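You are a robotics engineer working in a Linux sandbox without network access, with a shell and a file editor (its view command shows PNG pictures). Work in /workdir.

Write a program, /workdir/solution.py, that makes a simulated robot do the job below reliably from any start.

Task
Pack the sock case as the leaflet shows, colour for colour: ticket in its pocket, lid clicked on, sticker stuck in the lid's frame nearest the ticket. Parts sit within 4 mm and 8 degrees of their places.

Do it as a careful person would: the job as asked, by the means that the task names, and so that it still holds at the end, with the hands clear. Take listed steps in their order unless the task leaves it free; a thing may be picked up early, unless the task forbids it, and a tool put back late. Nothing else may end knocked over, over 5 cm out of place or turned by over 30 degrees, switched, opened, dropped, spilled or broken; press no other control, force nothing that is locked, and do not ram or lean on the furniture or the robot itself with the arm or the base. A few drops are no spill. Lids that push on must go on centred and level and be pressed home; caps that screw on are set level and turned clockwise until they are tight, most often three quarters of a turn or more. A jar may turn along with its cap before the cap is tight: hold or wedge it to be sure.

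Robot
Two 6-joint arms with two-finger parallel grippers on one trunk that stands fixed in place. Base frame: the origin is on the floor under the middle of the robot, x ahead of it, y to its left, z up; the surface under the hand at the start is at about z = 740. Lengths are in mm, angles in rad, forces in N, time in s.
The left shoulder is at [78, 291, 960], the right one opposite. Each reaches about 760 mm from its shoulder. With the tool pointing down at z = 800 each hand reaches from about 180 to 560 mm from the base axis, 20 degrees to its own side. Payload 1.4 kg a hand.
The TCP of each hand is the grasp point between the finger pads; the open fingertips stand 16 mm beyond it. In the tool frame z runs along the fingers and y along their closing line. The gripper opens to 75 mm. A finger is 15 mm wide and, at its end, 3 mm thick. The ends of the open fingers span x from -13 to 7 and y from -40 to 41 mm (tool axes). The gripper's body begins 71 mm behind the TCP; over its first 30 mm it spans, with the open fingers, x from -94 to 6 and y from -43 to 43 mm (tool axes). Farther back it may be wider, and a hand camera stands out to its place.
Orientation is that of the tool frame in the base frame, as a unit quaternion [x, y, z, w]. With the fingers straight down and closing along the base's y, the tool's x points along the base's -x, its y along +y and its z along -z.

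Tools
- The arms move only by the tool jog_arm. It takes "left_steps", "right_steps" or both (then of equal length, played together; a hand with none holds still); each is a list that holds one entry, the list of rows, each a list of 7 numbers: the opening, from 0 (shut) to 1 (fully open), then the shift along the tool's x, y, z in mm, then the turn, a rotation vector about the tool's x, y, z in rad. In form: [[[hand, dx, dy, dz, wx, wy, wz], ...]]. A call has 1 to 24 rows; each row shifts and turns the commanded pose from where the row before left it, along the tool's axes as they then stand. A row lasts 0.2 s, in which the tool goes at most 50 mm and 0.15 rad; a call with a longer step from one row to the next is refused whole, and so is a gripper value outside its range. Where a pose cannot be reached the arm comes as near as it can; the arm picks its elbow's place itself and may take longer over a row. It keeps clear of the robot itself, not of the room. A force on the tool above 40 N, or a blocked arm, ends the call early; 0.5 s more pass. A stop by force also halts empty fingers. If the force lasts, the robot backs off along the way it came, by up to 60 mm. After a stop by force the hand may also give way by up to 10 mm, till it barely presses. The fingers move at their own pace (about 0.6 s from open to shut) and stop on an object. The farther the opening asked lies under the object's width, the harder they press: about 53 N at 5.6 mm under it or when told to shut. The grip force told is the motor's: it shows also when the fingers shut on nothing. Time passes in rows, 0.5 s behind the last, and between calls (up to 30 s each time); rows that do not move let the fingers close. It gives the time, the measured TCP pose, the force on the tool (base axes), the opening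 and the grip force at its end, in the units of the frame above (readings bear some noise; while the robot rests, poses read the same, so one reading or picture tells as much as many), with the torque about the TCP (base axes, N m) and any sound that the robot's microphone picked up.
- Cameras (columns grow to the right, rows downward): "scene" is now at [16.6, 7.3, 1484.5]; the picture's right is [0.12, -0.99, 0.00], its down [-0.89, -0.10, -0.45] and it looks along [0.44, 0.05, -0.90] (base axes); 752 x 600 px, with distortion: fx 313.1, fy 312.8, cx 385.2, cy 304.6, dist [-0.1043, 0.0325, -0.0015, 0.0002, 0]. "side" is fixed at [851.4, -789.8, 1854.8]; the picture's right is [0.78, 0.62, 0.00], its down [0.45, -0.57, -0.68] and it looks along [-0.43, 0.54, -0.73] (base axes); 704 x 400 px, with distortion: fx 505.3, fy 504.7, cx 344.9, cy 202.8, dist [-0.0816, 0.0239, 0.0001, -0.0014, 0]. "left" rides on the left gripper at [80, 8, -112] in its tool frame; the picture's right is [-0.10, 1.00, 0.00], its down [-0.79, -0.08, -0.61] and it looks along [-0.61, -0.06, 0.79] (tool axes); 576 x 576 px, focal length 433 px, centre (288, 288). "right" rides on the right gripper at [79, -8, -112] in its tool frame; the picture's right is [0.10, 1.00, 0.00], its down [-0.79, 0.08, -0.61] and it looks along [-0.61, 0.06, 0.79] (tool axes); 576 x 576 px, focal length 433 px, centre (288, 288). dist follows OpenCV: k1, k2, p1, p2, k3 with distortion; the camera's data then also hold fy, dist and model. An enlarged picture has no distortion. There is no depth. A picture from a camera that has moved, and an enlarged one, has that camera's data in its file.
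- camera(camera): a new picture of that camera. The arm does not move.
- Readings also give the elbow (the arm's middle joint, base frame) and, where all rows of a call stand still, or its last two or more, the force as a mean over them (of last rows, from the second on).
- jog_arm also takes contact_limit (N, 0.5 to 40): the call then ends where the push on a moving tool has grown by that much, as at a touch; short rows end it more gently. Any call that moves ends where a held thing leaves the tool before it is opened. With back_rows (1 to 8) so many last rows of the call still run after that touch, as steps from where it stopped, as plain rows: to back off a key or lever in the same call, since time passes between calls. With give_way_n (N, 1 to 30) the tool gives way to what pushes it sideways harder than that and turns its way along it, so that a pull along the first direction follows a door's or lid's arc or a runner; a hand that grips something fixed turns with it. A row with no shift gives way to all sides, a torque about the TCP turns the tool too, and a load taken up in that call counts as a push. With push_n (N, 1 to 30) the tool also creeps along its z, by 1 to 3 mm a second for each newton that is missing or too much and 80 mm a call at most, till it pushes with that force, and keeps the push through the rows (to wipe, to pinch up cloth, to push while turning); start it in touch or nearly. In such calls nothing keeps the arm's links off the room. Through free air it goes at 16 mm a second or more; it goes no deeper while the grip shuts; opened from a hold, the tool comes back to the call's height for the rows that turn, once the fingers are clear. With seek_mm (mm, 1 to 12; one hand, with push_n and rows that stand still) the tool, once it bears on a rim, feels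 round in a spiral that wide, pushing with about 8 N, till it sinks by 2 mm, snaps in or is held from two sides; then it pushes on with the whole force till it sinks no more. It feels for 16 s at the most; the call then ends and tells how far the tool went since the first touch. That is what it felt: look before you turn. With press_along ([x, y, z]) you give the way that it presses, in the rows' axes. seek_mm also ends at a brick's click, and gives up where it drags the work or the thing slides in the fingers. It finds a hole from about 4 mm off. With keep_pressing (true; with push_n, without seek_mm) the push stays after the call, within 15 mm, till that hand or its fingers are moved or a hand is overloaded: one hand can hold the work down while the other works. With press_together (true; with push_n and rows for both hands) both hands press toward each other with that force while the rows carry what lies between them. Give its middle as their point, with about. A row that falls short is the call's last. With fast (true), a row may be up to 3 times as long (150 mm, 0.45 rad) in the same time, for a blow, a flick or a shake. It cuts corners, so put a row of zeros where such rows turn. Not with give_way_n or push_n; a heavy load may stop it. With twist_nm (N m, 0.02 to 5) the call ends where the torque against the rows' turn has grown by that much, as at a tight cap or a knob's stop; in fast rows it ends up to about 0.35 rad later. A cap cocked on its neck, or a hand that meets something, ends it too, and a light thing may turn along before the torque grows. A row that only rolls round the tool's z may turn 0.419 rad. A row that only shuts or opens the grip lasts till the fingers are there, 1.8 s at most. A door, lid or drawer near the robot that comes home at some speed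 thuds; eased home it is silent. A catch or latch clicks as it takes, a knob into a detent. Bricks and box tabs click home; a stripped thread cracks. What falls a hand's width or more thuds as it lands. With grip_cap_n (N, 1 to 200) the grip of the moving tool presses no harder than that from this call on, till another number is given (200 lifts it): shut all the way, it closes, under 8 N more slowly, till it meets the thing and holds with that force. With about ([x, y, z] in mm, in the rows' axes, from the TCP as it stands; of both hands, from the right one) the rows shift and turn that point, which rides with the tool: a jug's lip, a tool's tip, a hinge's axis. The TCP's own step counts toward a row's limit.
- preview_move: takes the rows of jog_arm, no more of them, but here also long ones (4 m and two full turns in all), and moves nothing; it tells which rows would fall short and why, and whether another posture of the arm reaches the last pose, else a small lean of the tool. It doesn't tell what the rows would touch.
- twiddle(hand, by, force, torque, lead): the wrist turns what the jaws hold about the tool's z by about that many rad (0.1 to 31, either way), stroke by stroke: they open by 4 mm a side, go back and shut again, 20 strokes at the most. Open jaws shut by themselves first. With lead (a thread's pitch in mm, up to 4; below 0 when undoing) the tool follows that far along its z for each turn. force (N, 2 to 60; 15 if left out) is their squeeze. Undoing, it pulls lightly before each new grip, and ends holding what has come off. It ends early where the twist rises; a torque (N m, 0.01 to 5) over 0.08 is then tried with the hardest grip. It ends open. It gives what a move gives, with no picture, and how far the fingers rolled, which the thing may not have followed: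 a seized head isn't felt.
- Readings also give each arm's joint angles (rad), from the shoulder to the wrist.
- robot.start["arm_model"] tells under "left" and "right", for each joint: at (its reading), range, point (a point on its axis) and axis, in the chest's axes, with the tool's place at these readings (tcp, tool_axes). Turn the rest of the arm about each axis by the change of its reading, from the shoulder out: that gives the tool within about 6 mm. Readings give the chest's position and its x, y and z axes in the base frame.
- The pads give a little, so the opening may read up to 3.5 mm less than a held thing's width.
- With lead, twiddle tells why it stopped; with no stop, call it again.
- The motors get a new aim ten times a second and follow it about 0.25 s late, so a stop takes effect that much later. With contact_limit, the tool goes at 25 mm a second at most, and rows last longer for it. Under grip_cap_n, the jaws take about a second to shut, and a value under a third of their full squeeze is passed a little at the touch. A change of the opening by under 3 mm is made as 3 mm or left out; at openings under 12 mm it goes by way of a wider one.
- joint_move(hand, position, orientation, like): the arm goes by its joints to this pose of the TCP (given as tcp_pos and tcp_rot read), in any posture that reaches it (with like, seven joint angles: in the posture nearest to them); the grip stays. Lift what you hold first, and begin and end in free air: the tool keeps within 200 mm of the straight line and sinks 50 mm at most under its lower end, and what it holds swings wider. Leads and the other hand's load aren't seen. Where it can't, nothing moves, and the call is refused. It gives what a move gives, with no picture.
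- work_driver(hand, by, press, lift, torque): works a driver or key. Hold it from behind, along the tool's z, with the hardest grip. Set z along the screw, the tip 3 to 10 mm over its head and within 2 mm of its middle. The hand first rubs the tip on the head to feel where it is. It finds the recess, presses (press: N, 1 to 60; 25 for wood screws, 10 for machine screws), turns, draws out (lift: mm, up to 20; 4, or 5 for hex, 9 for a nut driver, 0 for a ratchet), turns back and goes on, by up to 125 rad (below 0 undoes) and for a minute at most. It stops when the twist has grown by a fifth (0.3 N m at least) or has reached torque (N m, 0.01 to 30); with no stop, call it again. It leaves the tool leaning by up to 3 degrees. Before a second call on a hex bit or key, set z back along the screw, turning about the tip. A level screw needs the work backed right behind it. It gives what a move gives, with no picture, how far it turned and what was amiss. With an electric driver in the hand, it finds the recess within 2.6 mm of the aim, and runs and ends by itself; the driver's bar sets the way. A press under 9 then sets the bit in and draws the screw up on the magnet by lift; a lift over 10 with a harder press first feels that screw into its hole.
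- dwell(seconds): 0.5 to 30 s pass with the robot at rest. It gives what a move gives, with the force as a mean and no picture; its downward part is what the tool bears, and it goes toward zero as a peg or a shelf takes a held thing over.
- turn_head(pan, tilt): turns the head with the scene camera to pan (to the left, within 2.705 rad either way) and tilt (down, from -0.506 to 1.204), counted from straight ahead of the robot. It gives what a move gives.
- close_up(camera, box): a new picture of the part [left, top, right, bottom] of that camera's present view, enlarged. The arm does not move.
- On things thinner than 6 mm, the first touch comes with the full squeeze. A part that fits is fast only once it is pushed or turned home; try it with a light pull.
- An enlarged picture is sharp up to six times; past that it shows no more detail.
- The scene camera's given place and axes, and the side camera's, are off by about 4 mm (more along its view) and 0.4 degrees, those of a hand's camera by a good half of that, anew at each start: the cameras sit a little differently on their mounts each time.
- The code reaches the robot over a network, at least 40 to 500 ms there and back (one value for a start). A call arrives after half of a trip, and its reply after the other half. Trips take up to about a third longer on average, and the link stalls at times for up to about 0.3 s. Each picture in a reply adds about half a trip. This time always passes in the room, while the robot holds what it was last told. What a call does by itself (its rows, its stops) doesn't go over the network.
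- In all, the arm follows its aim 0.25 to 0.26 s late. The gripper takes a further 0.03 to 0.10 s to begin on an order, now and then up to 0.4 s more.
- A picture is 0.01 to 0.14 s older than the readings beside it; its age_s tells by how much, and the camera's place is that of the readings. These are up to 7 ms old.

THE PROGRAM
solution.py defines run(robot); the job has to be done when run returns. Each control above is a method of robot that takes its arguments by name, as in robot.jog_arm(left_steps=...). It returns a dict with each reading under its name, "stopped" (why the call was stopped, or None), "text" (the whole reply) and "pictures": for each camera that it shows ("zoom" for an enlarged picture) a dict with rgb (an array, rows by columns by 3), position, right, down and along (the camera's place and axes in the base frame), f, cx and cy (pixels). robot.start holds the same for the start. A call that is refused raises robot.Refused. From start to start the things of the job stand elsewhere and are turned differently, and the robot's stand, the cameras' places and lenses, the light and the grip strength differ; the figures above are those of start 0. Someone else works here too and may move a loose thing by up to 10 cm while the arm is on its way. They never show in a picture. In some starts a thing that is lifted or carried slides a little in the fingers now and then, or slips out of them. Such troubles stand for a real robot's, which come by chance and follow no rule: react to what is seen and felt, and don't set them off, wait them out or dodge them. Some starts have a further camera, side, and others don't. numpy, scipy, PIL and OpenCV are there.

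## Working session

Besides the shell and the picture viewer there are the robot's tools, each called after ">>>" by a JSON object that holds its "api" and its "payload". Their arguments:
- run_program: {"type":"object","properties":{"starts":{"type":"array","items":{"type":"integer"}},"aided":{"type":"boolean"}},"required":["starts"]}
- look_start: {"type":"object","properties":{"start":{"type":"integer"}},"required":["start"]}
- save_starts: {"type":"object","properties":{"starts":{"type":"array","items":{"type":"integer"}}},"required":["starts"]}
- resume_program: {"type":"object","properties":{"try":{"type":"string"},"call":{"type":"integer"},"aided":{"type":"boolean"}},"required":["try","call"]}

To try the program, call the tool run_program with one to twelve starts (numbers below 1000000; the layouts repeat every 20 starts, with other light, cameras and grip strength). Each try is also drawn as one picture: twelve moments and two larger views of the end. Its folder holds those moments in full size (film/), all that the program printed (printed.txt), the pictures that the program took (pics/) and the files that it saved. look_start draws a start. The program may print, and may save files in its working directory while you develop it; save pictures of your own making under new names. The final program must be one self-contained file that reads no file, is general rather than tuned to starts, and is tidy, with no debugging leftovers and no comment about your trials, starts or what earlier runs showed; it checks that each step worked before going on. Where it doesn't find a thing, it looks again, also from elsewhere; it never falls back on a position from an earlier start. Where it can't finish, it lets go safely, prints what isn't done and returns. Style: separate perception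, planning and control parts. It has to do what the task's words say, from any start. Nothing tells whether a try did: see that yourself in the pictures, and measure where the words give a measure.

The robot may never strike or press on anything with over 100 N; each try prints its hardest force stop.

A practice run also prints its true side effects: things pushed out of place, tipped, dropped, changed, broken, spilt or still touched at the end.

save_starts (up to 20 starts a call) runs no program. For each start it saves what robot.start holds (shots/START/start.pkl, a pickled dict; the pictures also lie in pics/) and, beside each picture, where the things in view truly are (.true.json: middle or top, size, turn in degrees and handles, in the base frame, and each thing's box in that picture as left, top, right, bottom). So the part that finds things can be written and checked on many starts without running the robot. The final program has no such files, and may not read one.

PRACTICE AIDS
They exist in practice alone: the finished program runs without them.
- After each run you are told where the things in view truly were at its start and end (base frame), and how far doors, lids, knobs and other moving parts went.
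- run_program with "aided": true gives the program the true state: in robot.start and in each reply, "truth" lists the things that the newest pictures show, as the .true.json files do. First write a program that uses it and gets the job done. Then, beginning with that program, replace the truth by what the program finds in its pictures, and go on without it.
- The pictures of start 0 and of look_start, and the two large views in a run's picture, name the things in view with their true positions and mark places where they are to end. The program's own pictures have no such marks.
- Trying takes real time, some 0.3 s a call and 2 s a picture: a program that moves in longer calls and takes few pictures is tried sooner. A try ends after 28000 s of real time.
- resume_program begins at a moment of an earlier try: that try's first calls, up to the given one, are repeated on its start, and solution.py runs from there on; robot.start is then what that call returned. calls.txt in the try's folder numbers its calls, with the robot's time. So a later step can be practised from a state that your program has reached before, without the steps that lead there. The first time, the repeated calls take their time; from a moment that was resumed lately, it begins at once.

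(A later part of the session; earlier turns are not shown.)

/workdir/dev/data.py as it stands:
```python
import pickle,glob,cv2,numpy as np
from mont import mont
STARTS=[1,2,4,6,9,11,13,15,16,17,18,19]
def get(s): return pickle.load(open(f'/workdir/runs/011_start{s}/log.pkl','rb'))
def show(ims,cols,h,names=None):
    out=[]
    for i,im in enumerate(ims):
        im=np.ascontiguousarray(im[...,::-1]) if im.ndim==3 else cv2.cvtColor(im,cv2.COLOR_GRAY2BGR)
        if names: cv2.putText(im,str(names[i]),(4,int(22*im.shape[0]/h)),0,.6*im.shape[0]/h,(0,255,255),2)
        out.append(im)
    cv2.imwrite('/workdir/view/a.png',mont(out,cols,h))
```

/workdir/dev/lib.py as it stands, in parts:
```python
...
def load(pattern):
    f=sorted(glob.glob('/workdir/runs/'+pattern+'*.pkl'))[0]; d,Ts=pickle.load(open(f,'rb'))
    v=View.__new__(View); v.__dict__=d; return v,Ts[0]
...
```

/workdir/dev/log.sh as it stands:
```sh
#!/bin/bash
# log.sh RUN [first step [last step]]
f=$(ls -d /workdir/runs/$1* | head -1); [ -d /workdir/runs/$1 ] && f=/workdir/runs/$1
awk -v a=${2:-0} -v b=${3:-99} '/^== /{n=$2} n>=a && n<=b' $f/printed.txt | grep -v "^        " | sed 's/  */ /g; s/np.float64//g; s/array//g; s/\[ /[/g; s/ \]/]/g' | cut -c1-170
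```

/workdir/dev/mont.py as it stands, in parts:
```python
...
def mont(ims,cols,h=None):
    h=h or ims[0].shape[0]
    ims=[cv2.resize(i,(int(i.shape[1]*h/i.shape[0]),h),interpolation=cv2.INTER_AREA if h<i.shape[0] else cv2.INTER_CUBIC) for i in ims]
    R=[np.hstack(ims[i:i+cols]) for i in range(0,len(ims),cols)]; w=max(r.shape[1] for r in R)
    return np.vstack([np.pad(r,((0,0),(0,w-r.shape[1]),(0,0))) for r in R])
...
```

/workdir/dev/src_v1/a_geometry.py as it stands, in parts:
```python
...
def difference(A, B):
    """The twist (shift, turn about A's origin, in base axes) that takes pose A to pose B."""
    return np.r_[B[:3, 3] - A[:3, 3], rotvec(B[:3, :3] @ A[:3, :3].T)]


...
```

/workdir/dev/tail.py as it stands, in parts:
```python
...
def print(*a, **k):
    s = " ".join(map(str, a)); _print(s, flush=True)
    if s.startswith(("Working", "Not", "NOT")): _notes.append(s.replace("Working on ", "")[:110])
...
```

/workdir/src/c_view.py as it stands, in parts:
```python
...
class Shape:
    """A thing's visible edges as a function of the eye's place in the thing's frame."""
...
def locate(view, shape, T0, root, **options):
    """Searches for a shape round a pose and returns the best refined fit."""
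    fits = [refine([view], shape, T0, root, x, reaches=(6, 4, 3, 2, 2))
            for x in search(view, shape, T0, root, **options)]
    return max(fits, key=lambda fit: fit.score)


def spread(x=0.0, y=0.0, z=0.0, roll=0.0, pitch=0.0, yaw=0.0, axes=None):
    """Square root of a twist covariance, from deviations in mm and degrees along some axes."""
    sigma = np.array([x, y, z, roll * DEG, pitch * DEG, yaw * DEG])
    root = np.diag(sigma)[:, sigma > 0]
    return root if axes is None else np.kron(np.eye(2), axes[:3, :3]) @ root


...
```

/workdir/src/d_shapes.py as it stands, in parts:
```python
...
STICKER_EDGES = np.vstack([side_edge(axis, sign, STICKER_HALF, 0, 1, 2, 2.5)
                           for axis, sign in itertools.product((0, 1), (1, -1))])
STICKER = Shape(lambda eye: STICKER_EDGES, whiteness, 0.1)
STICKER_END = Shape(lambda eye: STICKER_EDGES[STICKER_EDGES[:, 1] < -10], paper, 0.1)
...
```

```bash
cd /workdir && dev/log.sh 032_start55 21 21 | head -70; ls runs/032_start55 | tail -20
```

```text
== 21 the sticker stuck in its frame 1959.8
 find lid [409.4 -111.9 789.2 -0. 0. 179.7] 0.93
 find sticker's block [231.1 -140.3 749. 0. 0. 0.] 0.72
 sticker [-16.8 37.9 50.5 0. 0. -0.4]
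 sight sticker 1.0 88 [-3.6 0.5 2.4 -0.1 -0.1 0.2]
 settle 1 [-0.2 -0.8 -0.4 0.3 0.1 0.1]
 gap 0.4 [-0.1 -0.3 -2.9 -0.1 -0.4 0.2]
 sight lid 0.68 94 [3. 1.5 0.4 0.2 -0.5 0.2]
 sticker off 0.69 52 [0.1 -1.4 0. 0. 0. -1.6] [0.2 -4.4 27. 29.9 -0.1 0.2]
 settle 3 [-0.1 -0.5 -0.5 -0.4 -0.6 0.7]
 lying [0.5 -0.7 -0.4 0. 0.1 -0.1]
 sticker off 0.73 27 [2.8 -2.1 0. 0. -0. 2.] [0. 0. 0. 0. 0. 0.]
 settle 6 [1.1 -0.3 -0.3 -0.2 -0.2 0.4]
 lying [-1.6 -0. -0.1 0.1 -0. -0.]
 sticker off 0.73 27 [-2. 0.5 0. -0. 0. -0.] [0. 0. 0. 0. 0. 0.]
 settle 2 [0.7 -0.4 0.6 -0.2 0.3 -0.1]
 lying [1.6 0.1 -0.6 0.3 0.1 0.3]
 sticker off 0.76 28 [2.5 0. 0. -0. 0. -0.2] [0. 0. 0. 0. 0. 0.]
 settle 1 [0.3 -0.2 1. -0.4 -0.2 -0.2]
 lying [1.3 -1.4 0.6 -0.2 -0.2 0.1]
 sticker off 0.73 27 [-0.6 -1.4 0. -0. 0. -0.3] [0. 0. 0. 0. 0. 0.]
 find lid [409.3 -111.5 789.2 -0. 0. 179.6] 0.92
 sticker 0.5 [4.2 -6.2 0. 0. -0. 0.1]
 plan fingertips onto the sticker right 1.0 pitch 0
 sight lid 1.0 121 [1.1 -1.2 3.6 -0.1 0.1 0.2]
 pressed [-0.1 -0.8 1.3] [0.6 -0.8 8.7]
 pressed [-0.9 -1.6 1.2] [4.6 1. 13.]
 pressed [-1.5 -2.4 1.1] [5.4 0.9 11.4]
 pressed [-2.1 -2.6 1.2] [2.6 0. 10.8]
 pressed [0.3 -2.4 0.5] [5.1 1.4 12.7]
 pressed [-1.1 -0.9 0.8] [4.1 0.9 11.3]
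 pressed [-0.9 -1.9 0.6] [5.2 0.9 12.]
 pressed [-0.4 -0.8 0.7] [2.1 1.2 11.6]
 pressed [-2.1 -2.1 0.1] [4.5 4. 11.3]
 find lid [409.1 -111.4 789.2 -0. 0. 179.6] 0.93
 sticker 0.5 [4.2 -6.2 0. 0. -0. 0.1]
 find lid [409.1 -111.4 789.2 -0. 0. 179.6] 0.93
 sticker 0.5 [4.2 -6.2 0. 0. -0. 0.1]
 find lid [409.1 -111.4 789.2 -0. 0. 179.6] 0.93
 sticker 0.51 [4.2 -6.2 0. 0. -0. 0.1]
 find lid [409.1 -111.4 789.2 -0. 0. 179.6] 0.94
 sticker 0.5 [4.2 -6.2 0. 0. -0. 0.1]
 find lid [409.1 -111.4 789.2 -0. 0. 179.6] 0.93
 sticker 0.5 [4.2 -6.2 0. 0. -0. 0.1]
 find lid [409.1 -111.4 789.2 -0. 0. 179.6] 0.93
 sticker 0.51 [4.2 -6.2 0. 0. -0. 0.1]
 find lid [409.1 -111.4 789.2 -0. 0. 179.6] 0.93
 sticker 0.5 [4.2 -6.2 0. 0. -0. 0.2]
 find lid [409.1 -111.4 789.2 -0. 0. 179.6] 0.93
 sticker 0.5 [4.2 -6.2 0. 0. -0. 0.1]
 find lid [409.1 -111.4 789.2 -0. 0. 179.6] 0.93
 sticker 0.5 [4.2 -6.2 0. 0. -0. 0.1]
 find lid [409.1 -111.4 789.2 -0. 0. 179.6] 0.93
 sticker 0.51 [4.2 -6.2 0. 0. -0. 0.1]
Not done: the sticker stuck in its frame
the things found and within reach: the rack hasn't slid all the way
the things found and within reach: the rack hasn't slid all the way
the things found and within reach: the rack hasn't slid all the way
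the things found and within reach: the rack hasn't slid all the way
the things found and within reach: the rack hasn't slid all the way
a teal roll in its cell: the right arm can't reach there
Not done: the sticker stuck in its frame
state01.pkl
state02.pkl
state03.pkl
state04.pkl
state05.pkl
state06.pkl
state07.pkl
state08.pkl
state09.pkl
state10.pkl
state11.pkl
state12.pkl
state13.pkl
state14.pkl
state15.pkl
state16.pkl
state17.pkl
state19.pkl
state20.pkl
state21.pkl
```

```bash
cd /workdir && ls runs/032_start55 | grep -E "stheld|stuck" | grep png | head -8; cat dev/mont.py; ls runs/032_start55/pics | tail -32 | tr '\n' ' '; ls runs/032_start55/film; ls runs/032_start55 | grep -v -E "^d[0-9]|^state"
```

```text
d199_stheld.png
d200_stheld.png
d201_stheld.png
d202_stheld.png
d203_stheld.png
d205_stuck.png
d208_stuck.png
d210_stuck.png
import sys,cv2,numpy as np,glob
def mont(ims,cols,h=None):
    h=h or ims[0].shape[0]
    ims=[cv2.resize(i,(int(i.shape[1]*h/i.shape[0]),h),interpolation=cv2.INTER_AREA if h<i.shape[0] else cv2.INTER_CUBIC) for i in ims]
    R=[np.hstack(ims[i:i+cols]) for i in range(0,len(ims),cols)]; w=max(r.shape[1] for r in R)
    return np.vstack([np.pad(r,((0,0),(0,w-r.shape[1]),(0,0))) for r in R])
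if __name__=='__main__':
    d,cols,h=sys.argv[1],int(sys.argv[2]),int(sys.argv[3]); ims=[]
    d=glob.glob(f'/workdir/runs/{d}*')[0]
    for n in sys.argv[4:]:
        f=(glob.glob(f'{d}/pics/{int(n):03d}_*.png') if n.isdigit() else glob.glob(f'{d}/{n}'))[0]; im=cv2.imread(f); cv2.putText(im,n,(4,18),0,.6,(0,255,255),2); ims.append(im)
    cv2.imwrite('/workdir/view/a.png',mont(ims,cols,h))
947_zoom.json 947_zoom.png 948_zoom.json 948_zoom.png 949_zoom.json 949_zoom.png 950_zoom.json 950_zoom.png 951_zoom.json 951_zoom.png 952_zoom.json 952_zoom.png 953_zoom.json 953_zoom.png 954_zoom.json 954_zoom.png 959_right.json 959_right.png 965_right.json 965_right.png 967_right.json 967_right.png 982_zoom.json 982_zoom.png 983_zoom.json 983_zoom.png 984_zoom.json 984_zoom.png 987_right.json 987_right.png 996_right.json 996_right.png 00_0s.png
01_54s.png
02_111s.png
03_200s.png
04_321s.png
05_501s.png
06_738s.png
07_909s.png
08_1129s.png
09_1467s.png
10_1814s.png
11_2162s.png
calls.txt
film
film.png
pics
printed.txt
solution.py
start.pkl
```

```bash
cd /workdir && python3 dev/mont.py 032_start55 3 480 'd199*png' 'd200*png' 'd202*png' 'd203*png' 'd205*png' 'd208*png'
```

```text
(no output)
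```

View /workdir/view/a.png

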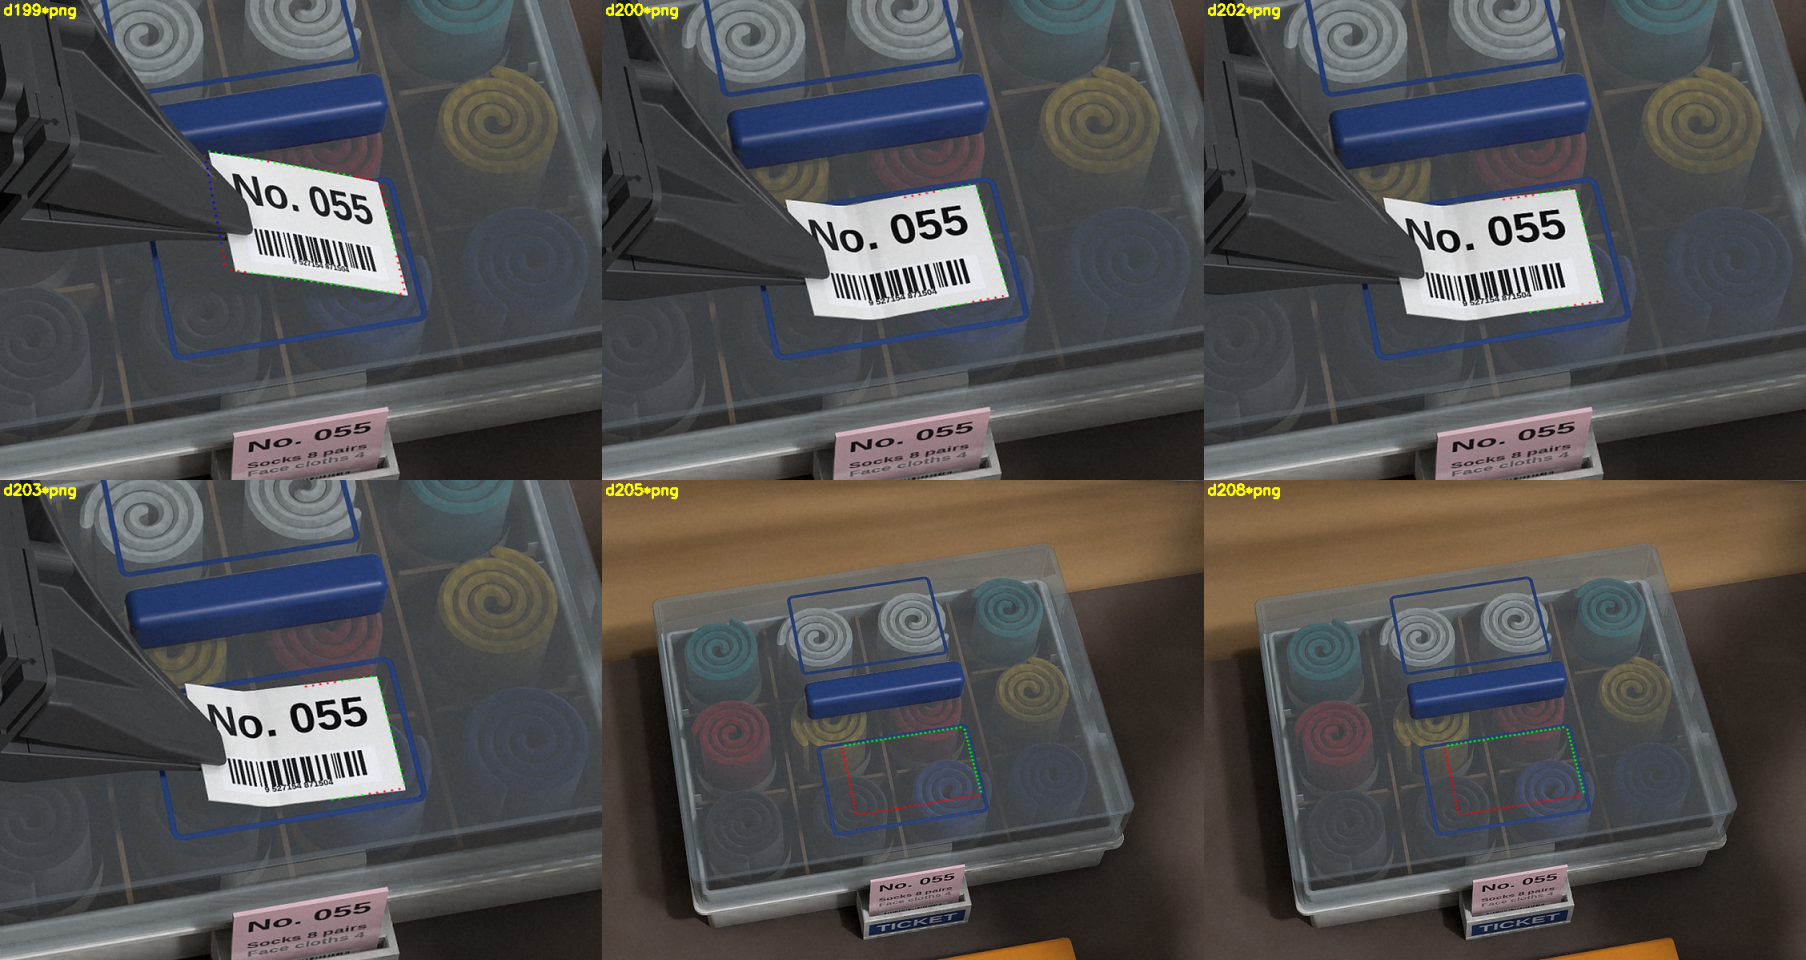

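View /workdir/runs/032_start55/film.png

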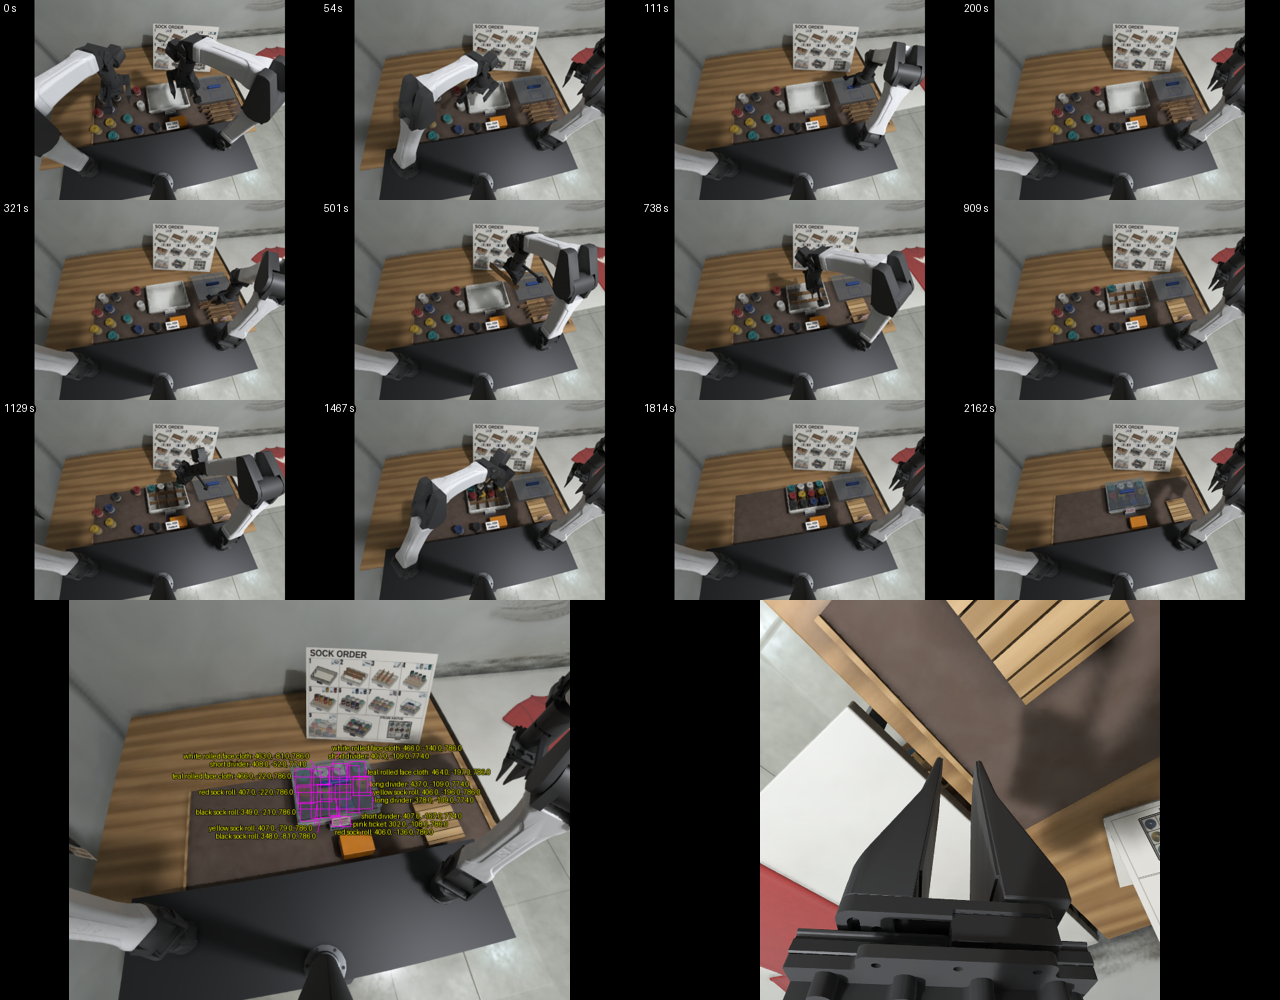

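```bash
cd /workdir && tail -130 runs/032_start55/calls.txt | cut -c1-150 | head -75; for s in 49 56 59 22 24 26 33; do echo == $s; dev/log.sh 032_start$s 21 21 | grep -E "gap|sticker|lying" | cut -c1-70; done
```

```text
918 1882.5 s close_up
919 1884.7 s jog_arm
920 1890.2 s jog_arm
921 1890.5 s camera
922 1893.1 s jog_arm
923 1895.4 s jog_arm
924 1897.0 s jog_arm
925 1902.7 s jog_arm
926 1908.4 s jog_arm
927 1914.0 s jog_arm
928 1915.1 s jog_arm
929 1915.7 s camera
930 1919.0 s jog_arm
931 1920.5 s jog_arm
932 1922.7 s jog_arm
933 1924.2 s jog_arm
934 1925.7 s jog_arm
935 1927.1 s jog_arm
936 1929.8 s jog_arm
937 1930.2 s close_up
938 1934.0 s jog_arm
939 1936.9 s jog_arm
940 1938.1 s jog_arm
941 1939.4 s jog_arm
942 1940.7 s jog_arm
943 1941.9 s jog_arm
944 1943.2 s jog_arm
945 1945.1 s jog_arm
946 1946.8 s jog_arm
947 1947.1 s camera
948 1949.5 s jog_arm
949 1955.2 s jog_arm
950 1958.8 s jog_arm
951 1959.8 s joint_move
952 1960.2 s close_up
953 1961.0 s close_up
954 1961.9 s close_up
955 1962.8 s close_up
956 1965.3 s jog_arm
957 1971.0 s jog_arm
958 1973.8 s jog_arm
959 1974.2 s camera
960 1977.9 s jog_arm
961 1979.4 s jog_arm
962 1982.4 s jog_arm
963 1985.3 s jog_arm
964 1986.8 s jog_arm
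965 1992.6 s jog_arm
966 1996.6 s jog_arm
967 1997.0 s camera
968 2000.0 s jog_arm
969 2000.4 s close_up
970 2002.4 s jog_arm
971 2003.8 s jog_arm
972 2005.3 s jog_arm
973 2009.2 s jog_arm
974 2009.5 s close_up
975 2014.0 s jog_arm
976 2016.1 s jog_arm
977 2017.5 s jog_arm
978 2019.0 s jog_arm
979 2020.4 s jog_arm
980 2021.9 s jog_arm
981 2023.4 s jog_arm
982 2024.8 s jog_arm
983 2028.7 s jog_arm
984 2029.0 s close_up
985 2033.5 s jog_arm
986 2035.5 s jog_arm
987 2037.0 s jog_arm
988 2038.5 s jog_arm
989 2042.1 s jog_arm
990 2042.5 s close_up
991 2046.9 s jog_arm
992 2049.0 s jog_arm
== 49
== 21 the sticker stuck in its frame 1880.6
 find sticker's block [275.8 -142. 749. 0. 0. 0.] 0.79
 sticker [-17.2 37.8 50.5 0. 0. 0.]
 sight sticker 1.0 87 [-3. 0.9 3.6 -0.2 -0.1 0.1]
 gap 0.4 [-0.6 -1.2 -2.5 0.1 0. -0.1]
 sticker off 0.59 45 [-2.1 -3.1 0. -0. -0. -2.6] [1.3 -5.5 25. 29.9 -0
 lying [-0.9 -1. 0.1 -0.2 -0.5 -0.3]
 sticker off 0.7 26 [2.3 -0.3 0. -0. 0. 1.8] [0. 0. 0. 0. 0. 0.]
 lying [-1.1 -1. -0.5 0.1 -0.1 0.1]
 sticker off 0.76 28 [-1.2 -0.4 0. 0. 0. 0.3] [0. 0. 0. 0. 0. 0.]
 sticker 0.81 [-1.2 -0.4 0. 0. -0. -0.1]
 plan fingertips onto the sticker right 0.95 pitch 0
 sticker 0.53 [-2.3 -0.2 0. -0. 0. 0.2]
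== 56
== 21 the sticker stuck in its frame 1701.2
 find sticker's block [286.8 -35.6 749. 0. 0. -0.1] 0.78
 sticker [-17.2 38. 50.5 0. 0. -0.]
 sight sticker 1.0 88 [-4.4 -1. 2.9 -0.2 -0.3 0.3]
 gap 0.3 [-0.2 -0. -0.4 0.2 -0. 0.]
 sticker off 0.61 46 [-0.3 -0.5 0. 0. 0. -2.] [-1.1 -4.9 24.3 30.1 -0.
 lying [-0.3 0.2 -2.8 0.3 0.3 0.1]
 sticker off 0.73 27 [1.6 -0.6 0. 0. -0. 2.] [0. 0. 0. 0. 0. 0.]
 sticker 1.0 [0.9 -0.5 0. 0. -0. 1.9]
 plan fingertips onto the sticker right 0.97 pitch 10
 sticker 0.94 [0.7 -0.5 0. 0. -0. 2.]
== 59
== 21 the sticker stuck in its frame 1630.5
 find sticker's block [278.7 -42.2 749. 0. 0. -0.2] 0.73
 sticker [-17.1 37.8 50.5 0. 0. -0.3]
 sight sticker 1.0 84 [-3.9 -1. 3. -0.3 -0.3 0.3]
 gap 0.3 [0.9 0.7 0.7 -0.2 0.2 0.1]
 sticker off 0.62 46 [1.5 1.2 0. -0. -0. -2.2] [-0.2 -4.4 22.8 30. 0. 
 lying [0. -0.5 -1.6 0.3 0. 0.2]
 sticker off 0.73 27 [1.4 -0.7 0. -0. 0. 2.5] [0. 0. 0. 0. 0. 0.]
 sticker 0.58 [1.3 -0.9 0. -0. 0. 2.5]
 plan fingertips onto the sticker right 1.0 pitch 10
 sticker 0.68 [0.7 -0.6 0. -0. 0. 2.4]
== 22
== 21 the sticker stuck in its frame 1457.8
 find sticker's block [282.1 -142. 749. 0. 0. -0.1] 0.82
 sticker [-17.1 37.9 50.5 0. 0. -0.]
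 sight sticker 1.0 84 [-3.3 -0.6 3. -0.2 -0.1 0.2]
 gap 0.3 [-2.4 -0.7 -3.1 0.2 -0.5 0.]
 sticker off 0.45 34 [-5.2 -3.1 0. -0. -0. -2.9] [0.3 -3.8 23.2 30.1 0
 lying [-1.8 -1.7 -1.2 0.1 0.1 -0.1]
 sticker off 0.89 33 [-0.3 -3.3 0. 0. 0. 0.1] [0. 0. 0. 0. 0. 0.]
 lying [-0.5 -0.8 -0.7 0.1 0. -0.1]
 sticker off 0.89 33 [0.5 0.9 0. -0. -0. -0.4] [0. 0. 0. 0. 0. 0.]
 sticker 1.0 [0.5 1. 0. 0. 0. -0.6]
 plan fingertips onto the sticker right 1.0 pitch 5
 sticker 1.0 [-0.2 1. 0. 0. 0. -0.6]
== 24
== 21 the sticker stuck in its frame 1376.8
 find sticker's block [279. 13.5 749. 0. 0. 0.] 0.79
 sticker [-17.3 37.8 50.5 0. 0. -0.]
 sight sticker 1.0 88 [-3.3 0.8 3.4 -0.2 -0.3 0.2]
 gap 0.3 [0.6 0.8 0.4 0.2 0.1 -0.]
 sticker off 0.61 46 [1.6 -0.7 0. -0. -0. -2.7] [-1.9 -3.8 22.3 29.9 0
 lying [-0.3 -0.5 -0.5 0.3 -0.1 -0.1]
 sticker off 0.76 28 [1.2 -0.2 0. -0. 0. 1.9] [0. 0. 0. 0. 0. 0.]
 sticker 0.84 [1.2 -0. 0. 0. 0. 1.6]
 plan fingertips onto the sticker left 1.0 pitch 5
 sticker 0.52 [0.3 6.2 0. 0. 0. 0.7]
 sticker 0.52 [0.6 -6.2 0. 0. 0. 0.8]
 sticker 0.52 [0.3 6.2 0. 0. 0. 0.8]
 sticker 0.5 [0.1 -0.3 0. 0. 0. 1.9]
== 26
== 21 the sticker stuck in its frame 1661.9
 find sticker's block [280.8 -94.5 749. 0. 0. -0.] 0.79
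 sticker [-17.4 38.2 50.5 0. 0. 0.]
 sight sticker 1.0 84 [-3.9 -1.5 3.8 -0.3 -0.2 0.2]
 gap 0.4 [-2.4 -1.1 -4.6 0.3 -0.2 0.1]
 sticker off 0.54 41 [-3.5 -2.2 0. 0. -0. -2.6] [1.3 -5.1 26.6 30.1 -0
 lying [-2.1 0.8 -0.8 -0.1 -0.4 -0.1]
 sticker off 0.7 26 [0.9 -1.3 0. 0. -0. 2.2] [0. 0. 0. 0. 0. 0.]
 sticker 0.69 [-0. -1.1 0. 0. -0. 2.2]
 plan fingertips onto the sticker right 0.97 pitch 0
 sticker 0.67 [-0. -1.1 0. 0. -0. 2.2]
== 33
== 21 the sticker stuck in its frame 1664.8
 find sticker's block [386.9 63.7 749. 0. 0. 0.3] 0.86
 sticker [-17.3 38.1 50.5 0. 0. -0.]
 sight sticker 1.0 85 [-1.4 -0.4 3.4 -0.2 -0.2 0.]
 gap 0.4 [2.2 0.8 0.2 -0.2 0.3 -0.1]
 sticker off 0.77 57 [2.4 -0. 0. -0. -0. -2.2] [-1. -4.3 20.7 29.9 -0.
 lying [-1.4 0.4 0.6 -0.4 0.5 0.3]
 sticker off 0.81 30 [-0.5 0.7 0. 0. -0. 2.] [0. 0. 0. 0. 0. 0.]
 sticker 0.99 [-0.9 0.8 0. 0. -0. 2.4]
 plan fingertips onto the sticker left 1.0 pitch 15
 sticker 0.7 [-1.6 0.7 0. 0. -0. 2.2]
```

```bash
cd /workdir && python3 - <<'E'
import glob,cv2,sys,numpy as np
sys.path.insert(0,'dev')
from mont import mont
ims=[]
for s in (24,49,59):
    fs=sorted(glob.glob(f'runs/032_start{s}/d*_stuck.png'))
    for f in (fs[0],fs[-1]):
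        im=cv2.imread(f); h,w=im.shape[:2]; ims.append(im[int(h*.42):int(h*.85),int(w*.25):int(w*.75)])
cv2.imwrite('view/a.png',mont(ims,2,400))
E
cat dev/lib.py | head -60
```

```text
import glob,pickle,time,sys
exec(''.join(open(f).read() for f in sorted(glob.glob('/workdir/src/*.py'))))
from data import *
np.set_printoptions(suppress=True,precision=2,linewidth=170)
def overlay(view,shape,T,k=1,im=None):
    im=cv2.resize(view.rgb,None,fx=k,fy=k,interpolation=cv2.INTER_CUBIC) if im is None else im
    P,uv,n=project_edges(view,shape.seen_from(view,T),T); ok=view.shows(uv)
    off=edge_offsets(view.feature(shape.feature),uv,n,3,shape.contrast)
    for u,o,s in zip(uv,off,ok):
        if np.abs(u).max()<3000: cv2.circle(im,(int((u[0]*k-.5)*16),int((u[1]*k-.5)*16)),20,(0,0,255) if not s else (0,255,0) if abs(o)<1 else (255,0,0),-1,cv2.LINE_AA,4)
    return im
def xyt(T): return np.r_[T[:3,3],np.degrees(rotvec(T[:3,:3]))]
CAL=pickle.load(open('/workdir/dev/cal.pkl','rb'))
def sview(k,name,sc=None):
    v=View((sc or get(k)[2])[name]); v.T=CAL[k]['C']@v.T; return v
def planim(v,T,x0,x1,y0,y1,z,res=.25,gamma=.7,grid=10):
    xs=np.arange(x1,x0,-res)-res/2; ys=np.arange(y1,y0,-res)-res/2
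    P=np.stack([*np.meshgrid(xs,ys,indexing='ij'),np.full((len(xs),len(ys)),z)],-1)
    im=(255*(v.sample(v.rgb,apply(T,P))/255.)**gamma).astype(np.uint8)
    for x in np.arange(np.ceil(x0/grid)*grid,x1,grid):
        r=int((x1-x)/res); cv2.line(im,(0,r),(8,r),(0,255,255)); cv2.putText(im,'%d'%x,(9,r+4),0,.35,(0,255,255))
        for y in np.arange(np.ceil(y0/grid)*grid,y1,grid): cv2.circle(im,(int((y1-y)/res),r),1,(0,255,255),-1)
    for y in np.arange(np.ceil(y0/grid/2)*grid*2,y1,grid*2): cv2.putText(im,'%d'%y,(int((y1-y)/res)-10,10),0,.35,(0,255,255))
    return im
LAYOUT={0:(0,0),3:(0,0),5:(0,0),7:(0,0),16:(0,0),19:(0,0),4:(0,50),10:(0,50),6:(0,-50),2:(0,-100),8:(0,-100),9:(0,-100),1:(100,100),13:(100,100),18:(100,100),11:(-50,100),12:(-50,100),14:(-50,100),15:(-50,-100),17:(-50,50)}
class FakeRobot:
    def __init__(s,start): s.start=start
def arms_of(k):
    r=FakeRobot(get(k)[0]); out=[]
    for side in ('left','right'):
        a=Arm(r,side); c=CAL[k][side]; a.calibration.x,a.calibration.root=c[0],c[1]; out.append(a)
    return out
def load(pattern):
    f=sorted(glob.glob('/workdir/runs/'+pattern+'*.pkl'))[0]; d,Ts=pickle.load(open(f,'rb'))
    v=View.__new__(View); v.__dict__=d; return v,Ts[0]
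def bench_of(run,i):
    folder='/workdir/runs/'+run
    b=Bench(FakeRobot(pickle.load(open(folder+'/start.pkl','rb'))))
    arms,state,b.scene.correction,slots,_=pickle.load(open(folder+'/state%02d.pkl'%i,'rb'))
    for arm,(a,c,t) in zip(b.arms,arms):
        arm.__dict__.update(a); arm.calibration.__dict__.update(c); arm.trail.__dict__.update(t)
    b.__dict__.update(state); b.racked=[c for c in b.racked if c.slot in slots]
    return b
```

View /workdir/view/a.png

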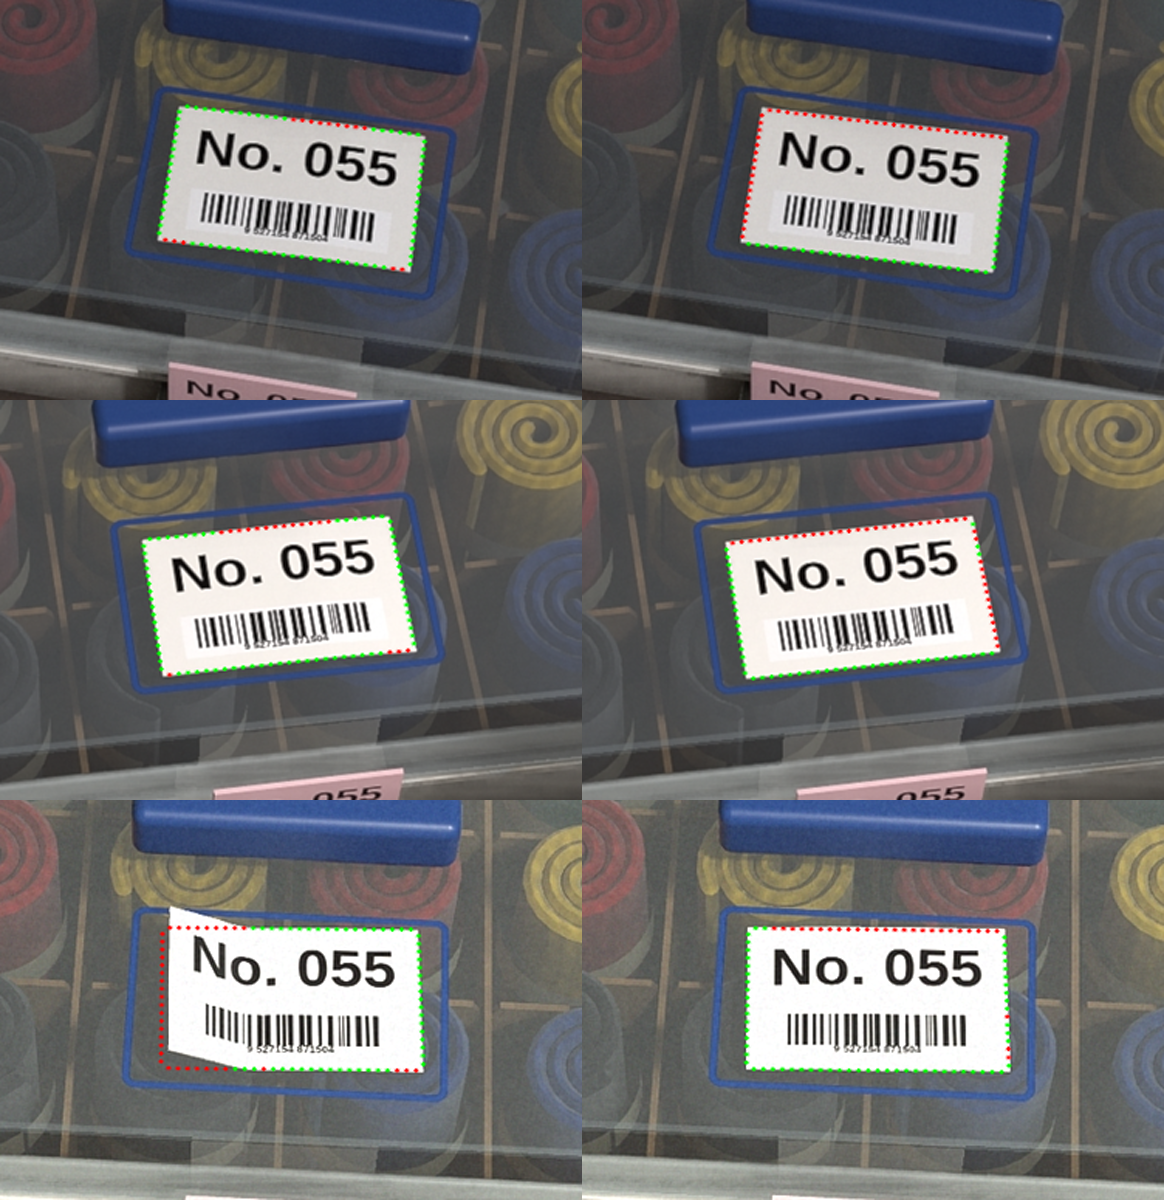

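```bash
cd /workdir && cat > /tmp/t.py <<'E'
import sys; sys.path.insert(0,'/workdir/dev')
from lib import *
def paper(rgb):
    return ndimage.grey_closing(rgb.min(-1), 9) / np.percentile(rgb.min(-1), 99.5)
S2=Shape(lambda eye: STICKER_EDGES, paper, 0.12)
E2=Shape(STICKER_END.edges, paper, 0.12)
for s in (24,49,59,55,22,26,33,56):
    fs=sorted(glob.glob(f'/workdir/runs/032_start{s}/d*_st*.pkl'))
    k=0; out=[]
    for f in fs:
        n=f.split('_')[-1][:-4]
        if n.startswith("sticker'"): continue
        v,T=load(f[len('/workdir/runs/'):-4])
        a,b=(STICKER,S2) if n!='stheld' or k==0 else (STICKER_END,E2)
        k+=n=='stheld'
        root=spread(3,3,yaw=3,z=2*(n=='sticker'))
        f1,f2=(locate(v,x,T,root,draws=2000) for x in (a,b))
        out.append(f"{n[:5]} {f1.share:.2f}>{f2.share:.2f} {np.round(difference(f1.T,f2.T)[[0,1,5]]*[1,1,57],1)}")
    print(s,' | '.join(out[:7]))
E
python3 /tmp/t.py
```

```text
24 stick 1.00>1.00 [ 0.8 -0.9 -0. ] | sthel 0.61>0.55 [0.3 0.3 0.7] | sthel 0.76>0.76 [0.  0.1 0. ] | stuck 0.78>0.95 [0.1 0.1 0.4] | stuck 0.52>1.00 [ 0.  -6.3  1.1] | stuck 0.50>1.00 [-0.2  6.1  1. ] | stuck 0.52>1.00 [ 0.  -6.3  1.1]
49 stick 1.00>1.00 [ 0.8 -0.8  0. ] | sthel 0.59>0.52 [1.2 2.4 0.6] | sthel 0.70>0.70 [0. 0. 0.] | sthel 0.73>0.73 [-0.  0.  0.] | stuck 0.81>0.97 [ 0.1 -0.   0.3] | stuck 0.53>1.00 [ 0.3 -0.2  0. ]
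59 stick 1.00>1.00 [ 0.3 -0.4  0. ] | sthel 0.62>0.57 [-0.1 -0.3  0.3] | sthel 0.73>0.68 [-0.  0.  0.] | stuck 0.57>0.61 [-0.1  0.1 -0. ] | stuck 0.69>0.76 [ 0.1 -0.  -0. ]
55 stick 1.00>1.00 [ 0.6 -0.8 -0. ] | sthel 0.68>0.64 [0.1 0.  0.4] | sthel 0.73>0.78 [ 0.  0. -0.] | sthel 0.73>0.76 [-0.  0. -0.] | sthel 0.76>0.76 [ 0.  0. -0.] | sthel 0.73>0.76 [0. 0. 0.] | stuck 0.50>0.00 [-0.  0.  0.]
22 stick 1.00>0.98 [ 0.8 -0.9 -0. ] | sthel 0.45>0.43 [-0.2  0.1 -0.3] | sthel 0.89>0.86 [-0.  0.  0.] | sthel 0.89>0.86 [-0.   0.   0.1] | stuck 1.00>1.00 [ 0.  -0.  -0.1] | stuck 0.99>1.00 [ 0.1 -0.   0. ]
26 stick 1.00>1.00 [ 0.6 -0.7  0. ] | sthel 0.56>0.49 [1.2 2.5 0.3] | sthel 0.70>0.70 [ 0.1  0.  -0. ] | stuck 0.69>1.00 [ 0.3 -0.1  0. ] | stuck 0.69>1.00 [ 0.3 -0.1  0. ]
33 stick 1.00>1.00 [ 0.6 -0.7  0. ] | sthel 0.77>0.72 [ 0.  -0.   0.3] | sthel 0.78>0.81 [ 0.  0. -0.] | stuck 0.98>1.00 [-0.  0.  0.] | stuck 0.70>1.00 [ 0.3  0.1 -0.1]
56 stick 1.00>1.00 [ 0.9 -1.  -0.1] | sthel 0.61>0.56 [ 0.1 -0.   0.4] | sthel 0.73>0.76 [-0.  0. -0.] | stuck 0.99>1.00 [ 0.1 -0.   0. ] | stuck 0.98>1.00 [ 0.1 -0.   0.1]
```

```bash
cd /workdir && dev/log.sh 032_start51 0 0 | grep -v -E "cal |fingers|offsets|rolls" | head -90
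```

```text
== 0 the things found and within reach 0.0
 find case [409. 90.9 744.4 -0.2 0. -0.1] 1.0
 find rack [233.7 -209.6 749. 0. 0. -0.1] 0.82
 find lid [413.6 -220.2 749. 0. 0. -0.] 1.0
 find sticker's block [230. 60.4 749. 0. 0. -0.1] 0.6
 find sticker's block [230.6 60.5 749. 0. 0. 0.] 0.58
 find sticker's block [230.2 60.6 749. 0. 0. -0.2] 0.71
 plan lid right 1.0 pitch 5
 sight lid 0.88 157 [-5.1 0.8 -2. 0.1 0.2 0.2]
 settle 0 [-0.2 1.5 -0.7 0.2 0.1 0.2]
 settle 0 [-0.4 1. -0.5 0.2 -0.2 0.4]
 gap 15.6 [0.6 -1.4 -0.4 0. 0.1 0.4]
 drag [3.9 0.1 0.5 -0. 0. 0.1] [0.9 -1.1 4.5]
 drag [7.8 0.2 0.8 0. -0.1 0.1] [-2. -1.7 4.6]
 drag [11.3 0.2 0.5 0.1 -0.5 0.2] [-8.3 -2.6 4.2]
 drag [12.1 -0.8 -0.4 0.3 -1.1 0.3] [-9.2 -1.8 4.1]
 drag [10.6 -1.6 0.2 0.3 -1.2 0.4] [-8.8 -0.9 4.]
 drag [9.7 -1.2 0.9 0.2 -0.9 0.2] [-9.1 -0.3 3.8]
 drag [10.7 -0.9 0.7 0.2 -0.9 0.1] [-8. -0.3 3.]
 drag [4.1 1.1 0.7 0.1 -0.5 0.2] [-9.1 1. 4.2]
 drag [2.1 0.6 0.9 0.1 -0.4 -0.1] [-8. 0.1 3.3]
 drag [0.8 0.9 0.6 0. -0.4 -0.] [-8.1 0.6 3.2]
 slid [0.9 0.8 -0.5 -0.4 0.1 0.]
 find lid [439. -219.8 749. 0. 0. -0.1] 1.0
 plan rack right 1.0 pitch 5
 sight rack 0.61 159 [-4.4 -0.1 -0.7 -0.2 0.1 0.1]
 settle 0 [-0.8 1.6 -0.2 0.2 0. 0.3]
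 settle 0 [-0.6 0.3 -0.4 -0.1 -0.1 0.4]
 gap 1.3 [-0.9 -0.6 0.3 -0. -0.2 0.2]
 drag [3.8 -0.1 0.5 -0. 0. 0.] [-0.9 -2.6 3.7]
 drag [7.7 -0.2 0.6 0. -0. 0.] [-3.3 -3. 4.7]
 drag [10.2 0.6 0.3 0.1 -0.4 0.1] [-4.7 -0.7 5.4]
 drag [13.3 0.7 0.5 0.3 -1.1 -0.] [-5.5 -1.4 6.9]
 drag [16.2 1.1 0.3 0.3 -2.2 -0.1] [-8.9 -0.1 7.1]
 drag [17.2 0.6 0.1 0.1 -2.5 1.] [-9.8 2.5 7.2]
 drag [19.6 0.9 0.2 0.3 -3. 1.2] [-11.4 1.8 9.9]
 drag [21.2 1.8 -0.2 0.2 -3.7 0.5] [-11.9 1. 11.3]
 drag [17. 3.9 0.2 0.1 -3. -1.] [-10.7 0.4 9.9]
 drag [14.6 4.2 -0.1 0.3 -3.1 -1.7] [-11.1 -1.8 10.]
 drag [13.4 4.4 -0.5 0.5 -3.4 -1.7] [-11.1 -1.9 8.6]
 drag [12.9 4.3 -1. 0.8 -3.9 -1.3] [-10. -2.4 7.8]
 drag [13.9 4.3 -1.1 0.8 -4. -0.] [-6.6 -0.5 8.]
 drag [14. 4.3 -1.1 0.8 -4. 0.2] [-6.8 -1. 7.6]
 drag [14. 4.2 -1.2 0.8 -4. 0.5] [-4. 0.1 7.3]
 drag [14.3 4.3 -0.6 0.8 -3.9 0.5] [-1.4 1.1 7.2]
 drag [14.3 4.3 -0.6 0.8 -3.9 0.5] [-1.2 1.4 7.5]
 slid [4.4 14. -1.1 -3.6 0.8 0.7]
 find rack [250.6 -212.6 749. 0. 0. 0.1] 0.84
Working on the things found and within reach: the rack hasn't slid all the way
 find case [406.8 90.4 749. 0. 0. -0.1] 0.98
 find rack [250.6 -212.6 749. 0. 0. 0.1] 0.83
 find lid [439.2 -219.8 749. 0. 0. -0.1] 1.0
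 find sticker's block [230.2 60.5 749. 0. 0. -0.1] 0.58
 find sticker's block [230.2 60.5 749. 0. 0. -0.1] 0.58
 find sticker's block [230.2 60.4 749. 0. 0. -0.] 0.6
 find sticker's block [230.2 60.5 749. 0. 0. -0.] 0.58
 plan rack right 1.0 pitch 5
 sight rack 0.59 155 [-5.1 0.2 -2.5 0. 0.6 0.2]
 settle 0 [-0.8 1.5 1. 0.3 0.2 -0.]
 settle 0 [-0.2 0.1 -0.5 -0. -0.1 0.3]
 gap 1.3 [-0.2 -0.8 -0.4 -0. -0.1 0.3]
 drag [3.5 0.5 0.5 -0. 0. 0.] [-0.4 -0.4 4.5]
 drag [6.8 1. 0.8 0. -0. -0.] [-1. -0.9 4.1]
 drag [9.6 1.2 0.5 0.2 -0.5 -0.] [-4.8 -2.2 4.9]
 drag [12.9 2. 0.5 0.4 -0.9 0.] [-5.2 -1.6 5.8]
 drag [14.8 2.8 -0. 0.7 -2.1 0.] [-8.5 -2.3 7.3]
 drag [14.2 2.8 -0. 0.5 -2.4 0.1] [-9.3 -1.1 7.9]
 drag [13.3 3.1 -0.2 0.6 -2.8 0.1] [-10.1 -1.3 9.3]
 drag [12.9 3.3 -0.2 0.6 -2.8 0.2] [-10.8 -0.7 10.2]
 drag [11.9 3.5 -0.5 0.5 -3.1 -0.1] [-10.7 -1.9 7.3]
 drag [11.9 3.5 -0.5 0.5 -3.1 -0.1] [-7.5 -0.9 7.2]
 drag [11.8 3.5 -0.5 0.5 -3.1 -0.1] [-8.8 -2.9 7.5]
 drag [11.7 3.4 -0.5 0.5 -3.1 -0.1] [-9.4 -2.2 6.4]
 drag [11.3 3.3 -0.6 0.5 -3.1 -0.1] [-5.8 -2. 5.7]
 slid [3.2 11. -1.7 -3. 0.5 0.2]
 find rack [252.8 -212.6 749. 0. 0. 0.4] 0.84
Working on the things found and within reach: the rack hasn't slid all the way
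 find case [406.8 90.4 749. 0. 0. -0.1] 1.0
 find rack [252.8 -212.6 749. 0. 0. 0.4] 0.83
 find lid [439.2 -219.8 749. 0. 0. -0.1] 1.0
 find sticker's block [230.3 60.4 749. 0. 0. -0.] 0.59
 find sticker's block [230.2 60.4 749. 0. 0. -0.] 0.59
 find sticker's block [230.5 60.6 749. 0. 0. -0.2] 0.73
 plan rack right 1.0 pitch 5
 sight rack 0.51 134 [-5.6 0.5 -1.7 0. 0.9 0.3]
 settle 0 [-1.5 0.1 -1.2 -0. 0.2 0.1]
 settle 0 [0.1 -0.1 -0.5 0. -0. -0.1]
 gap 1.3 [-0.6 -0.8 -0.1 0.2 -0.1 -0.2]
 drag [3.8 0.5 0.5 -0. 0. -0.2] [-0.6 -0.2 5.]
 drag [7.5 1. 0.5 -0. 0. -0.4] [-1.6 -1. 5.2]
```

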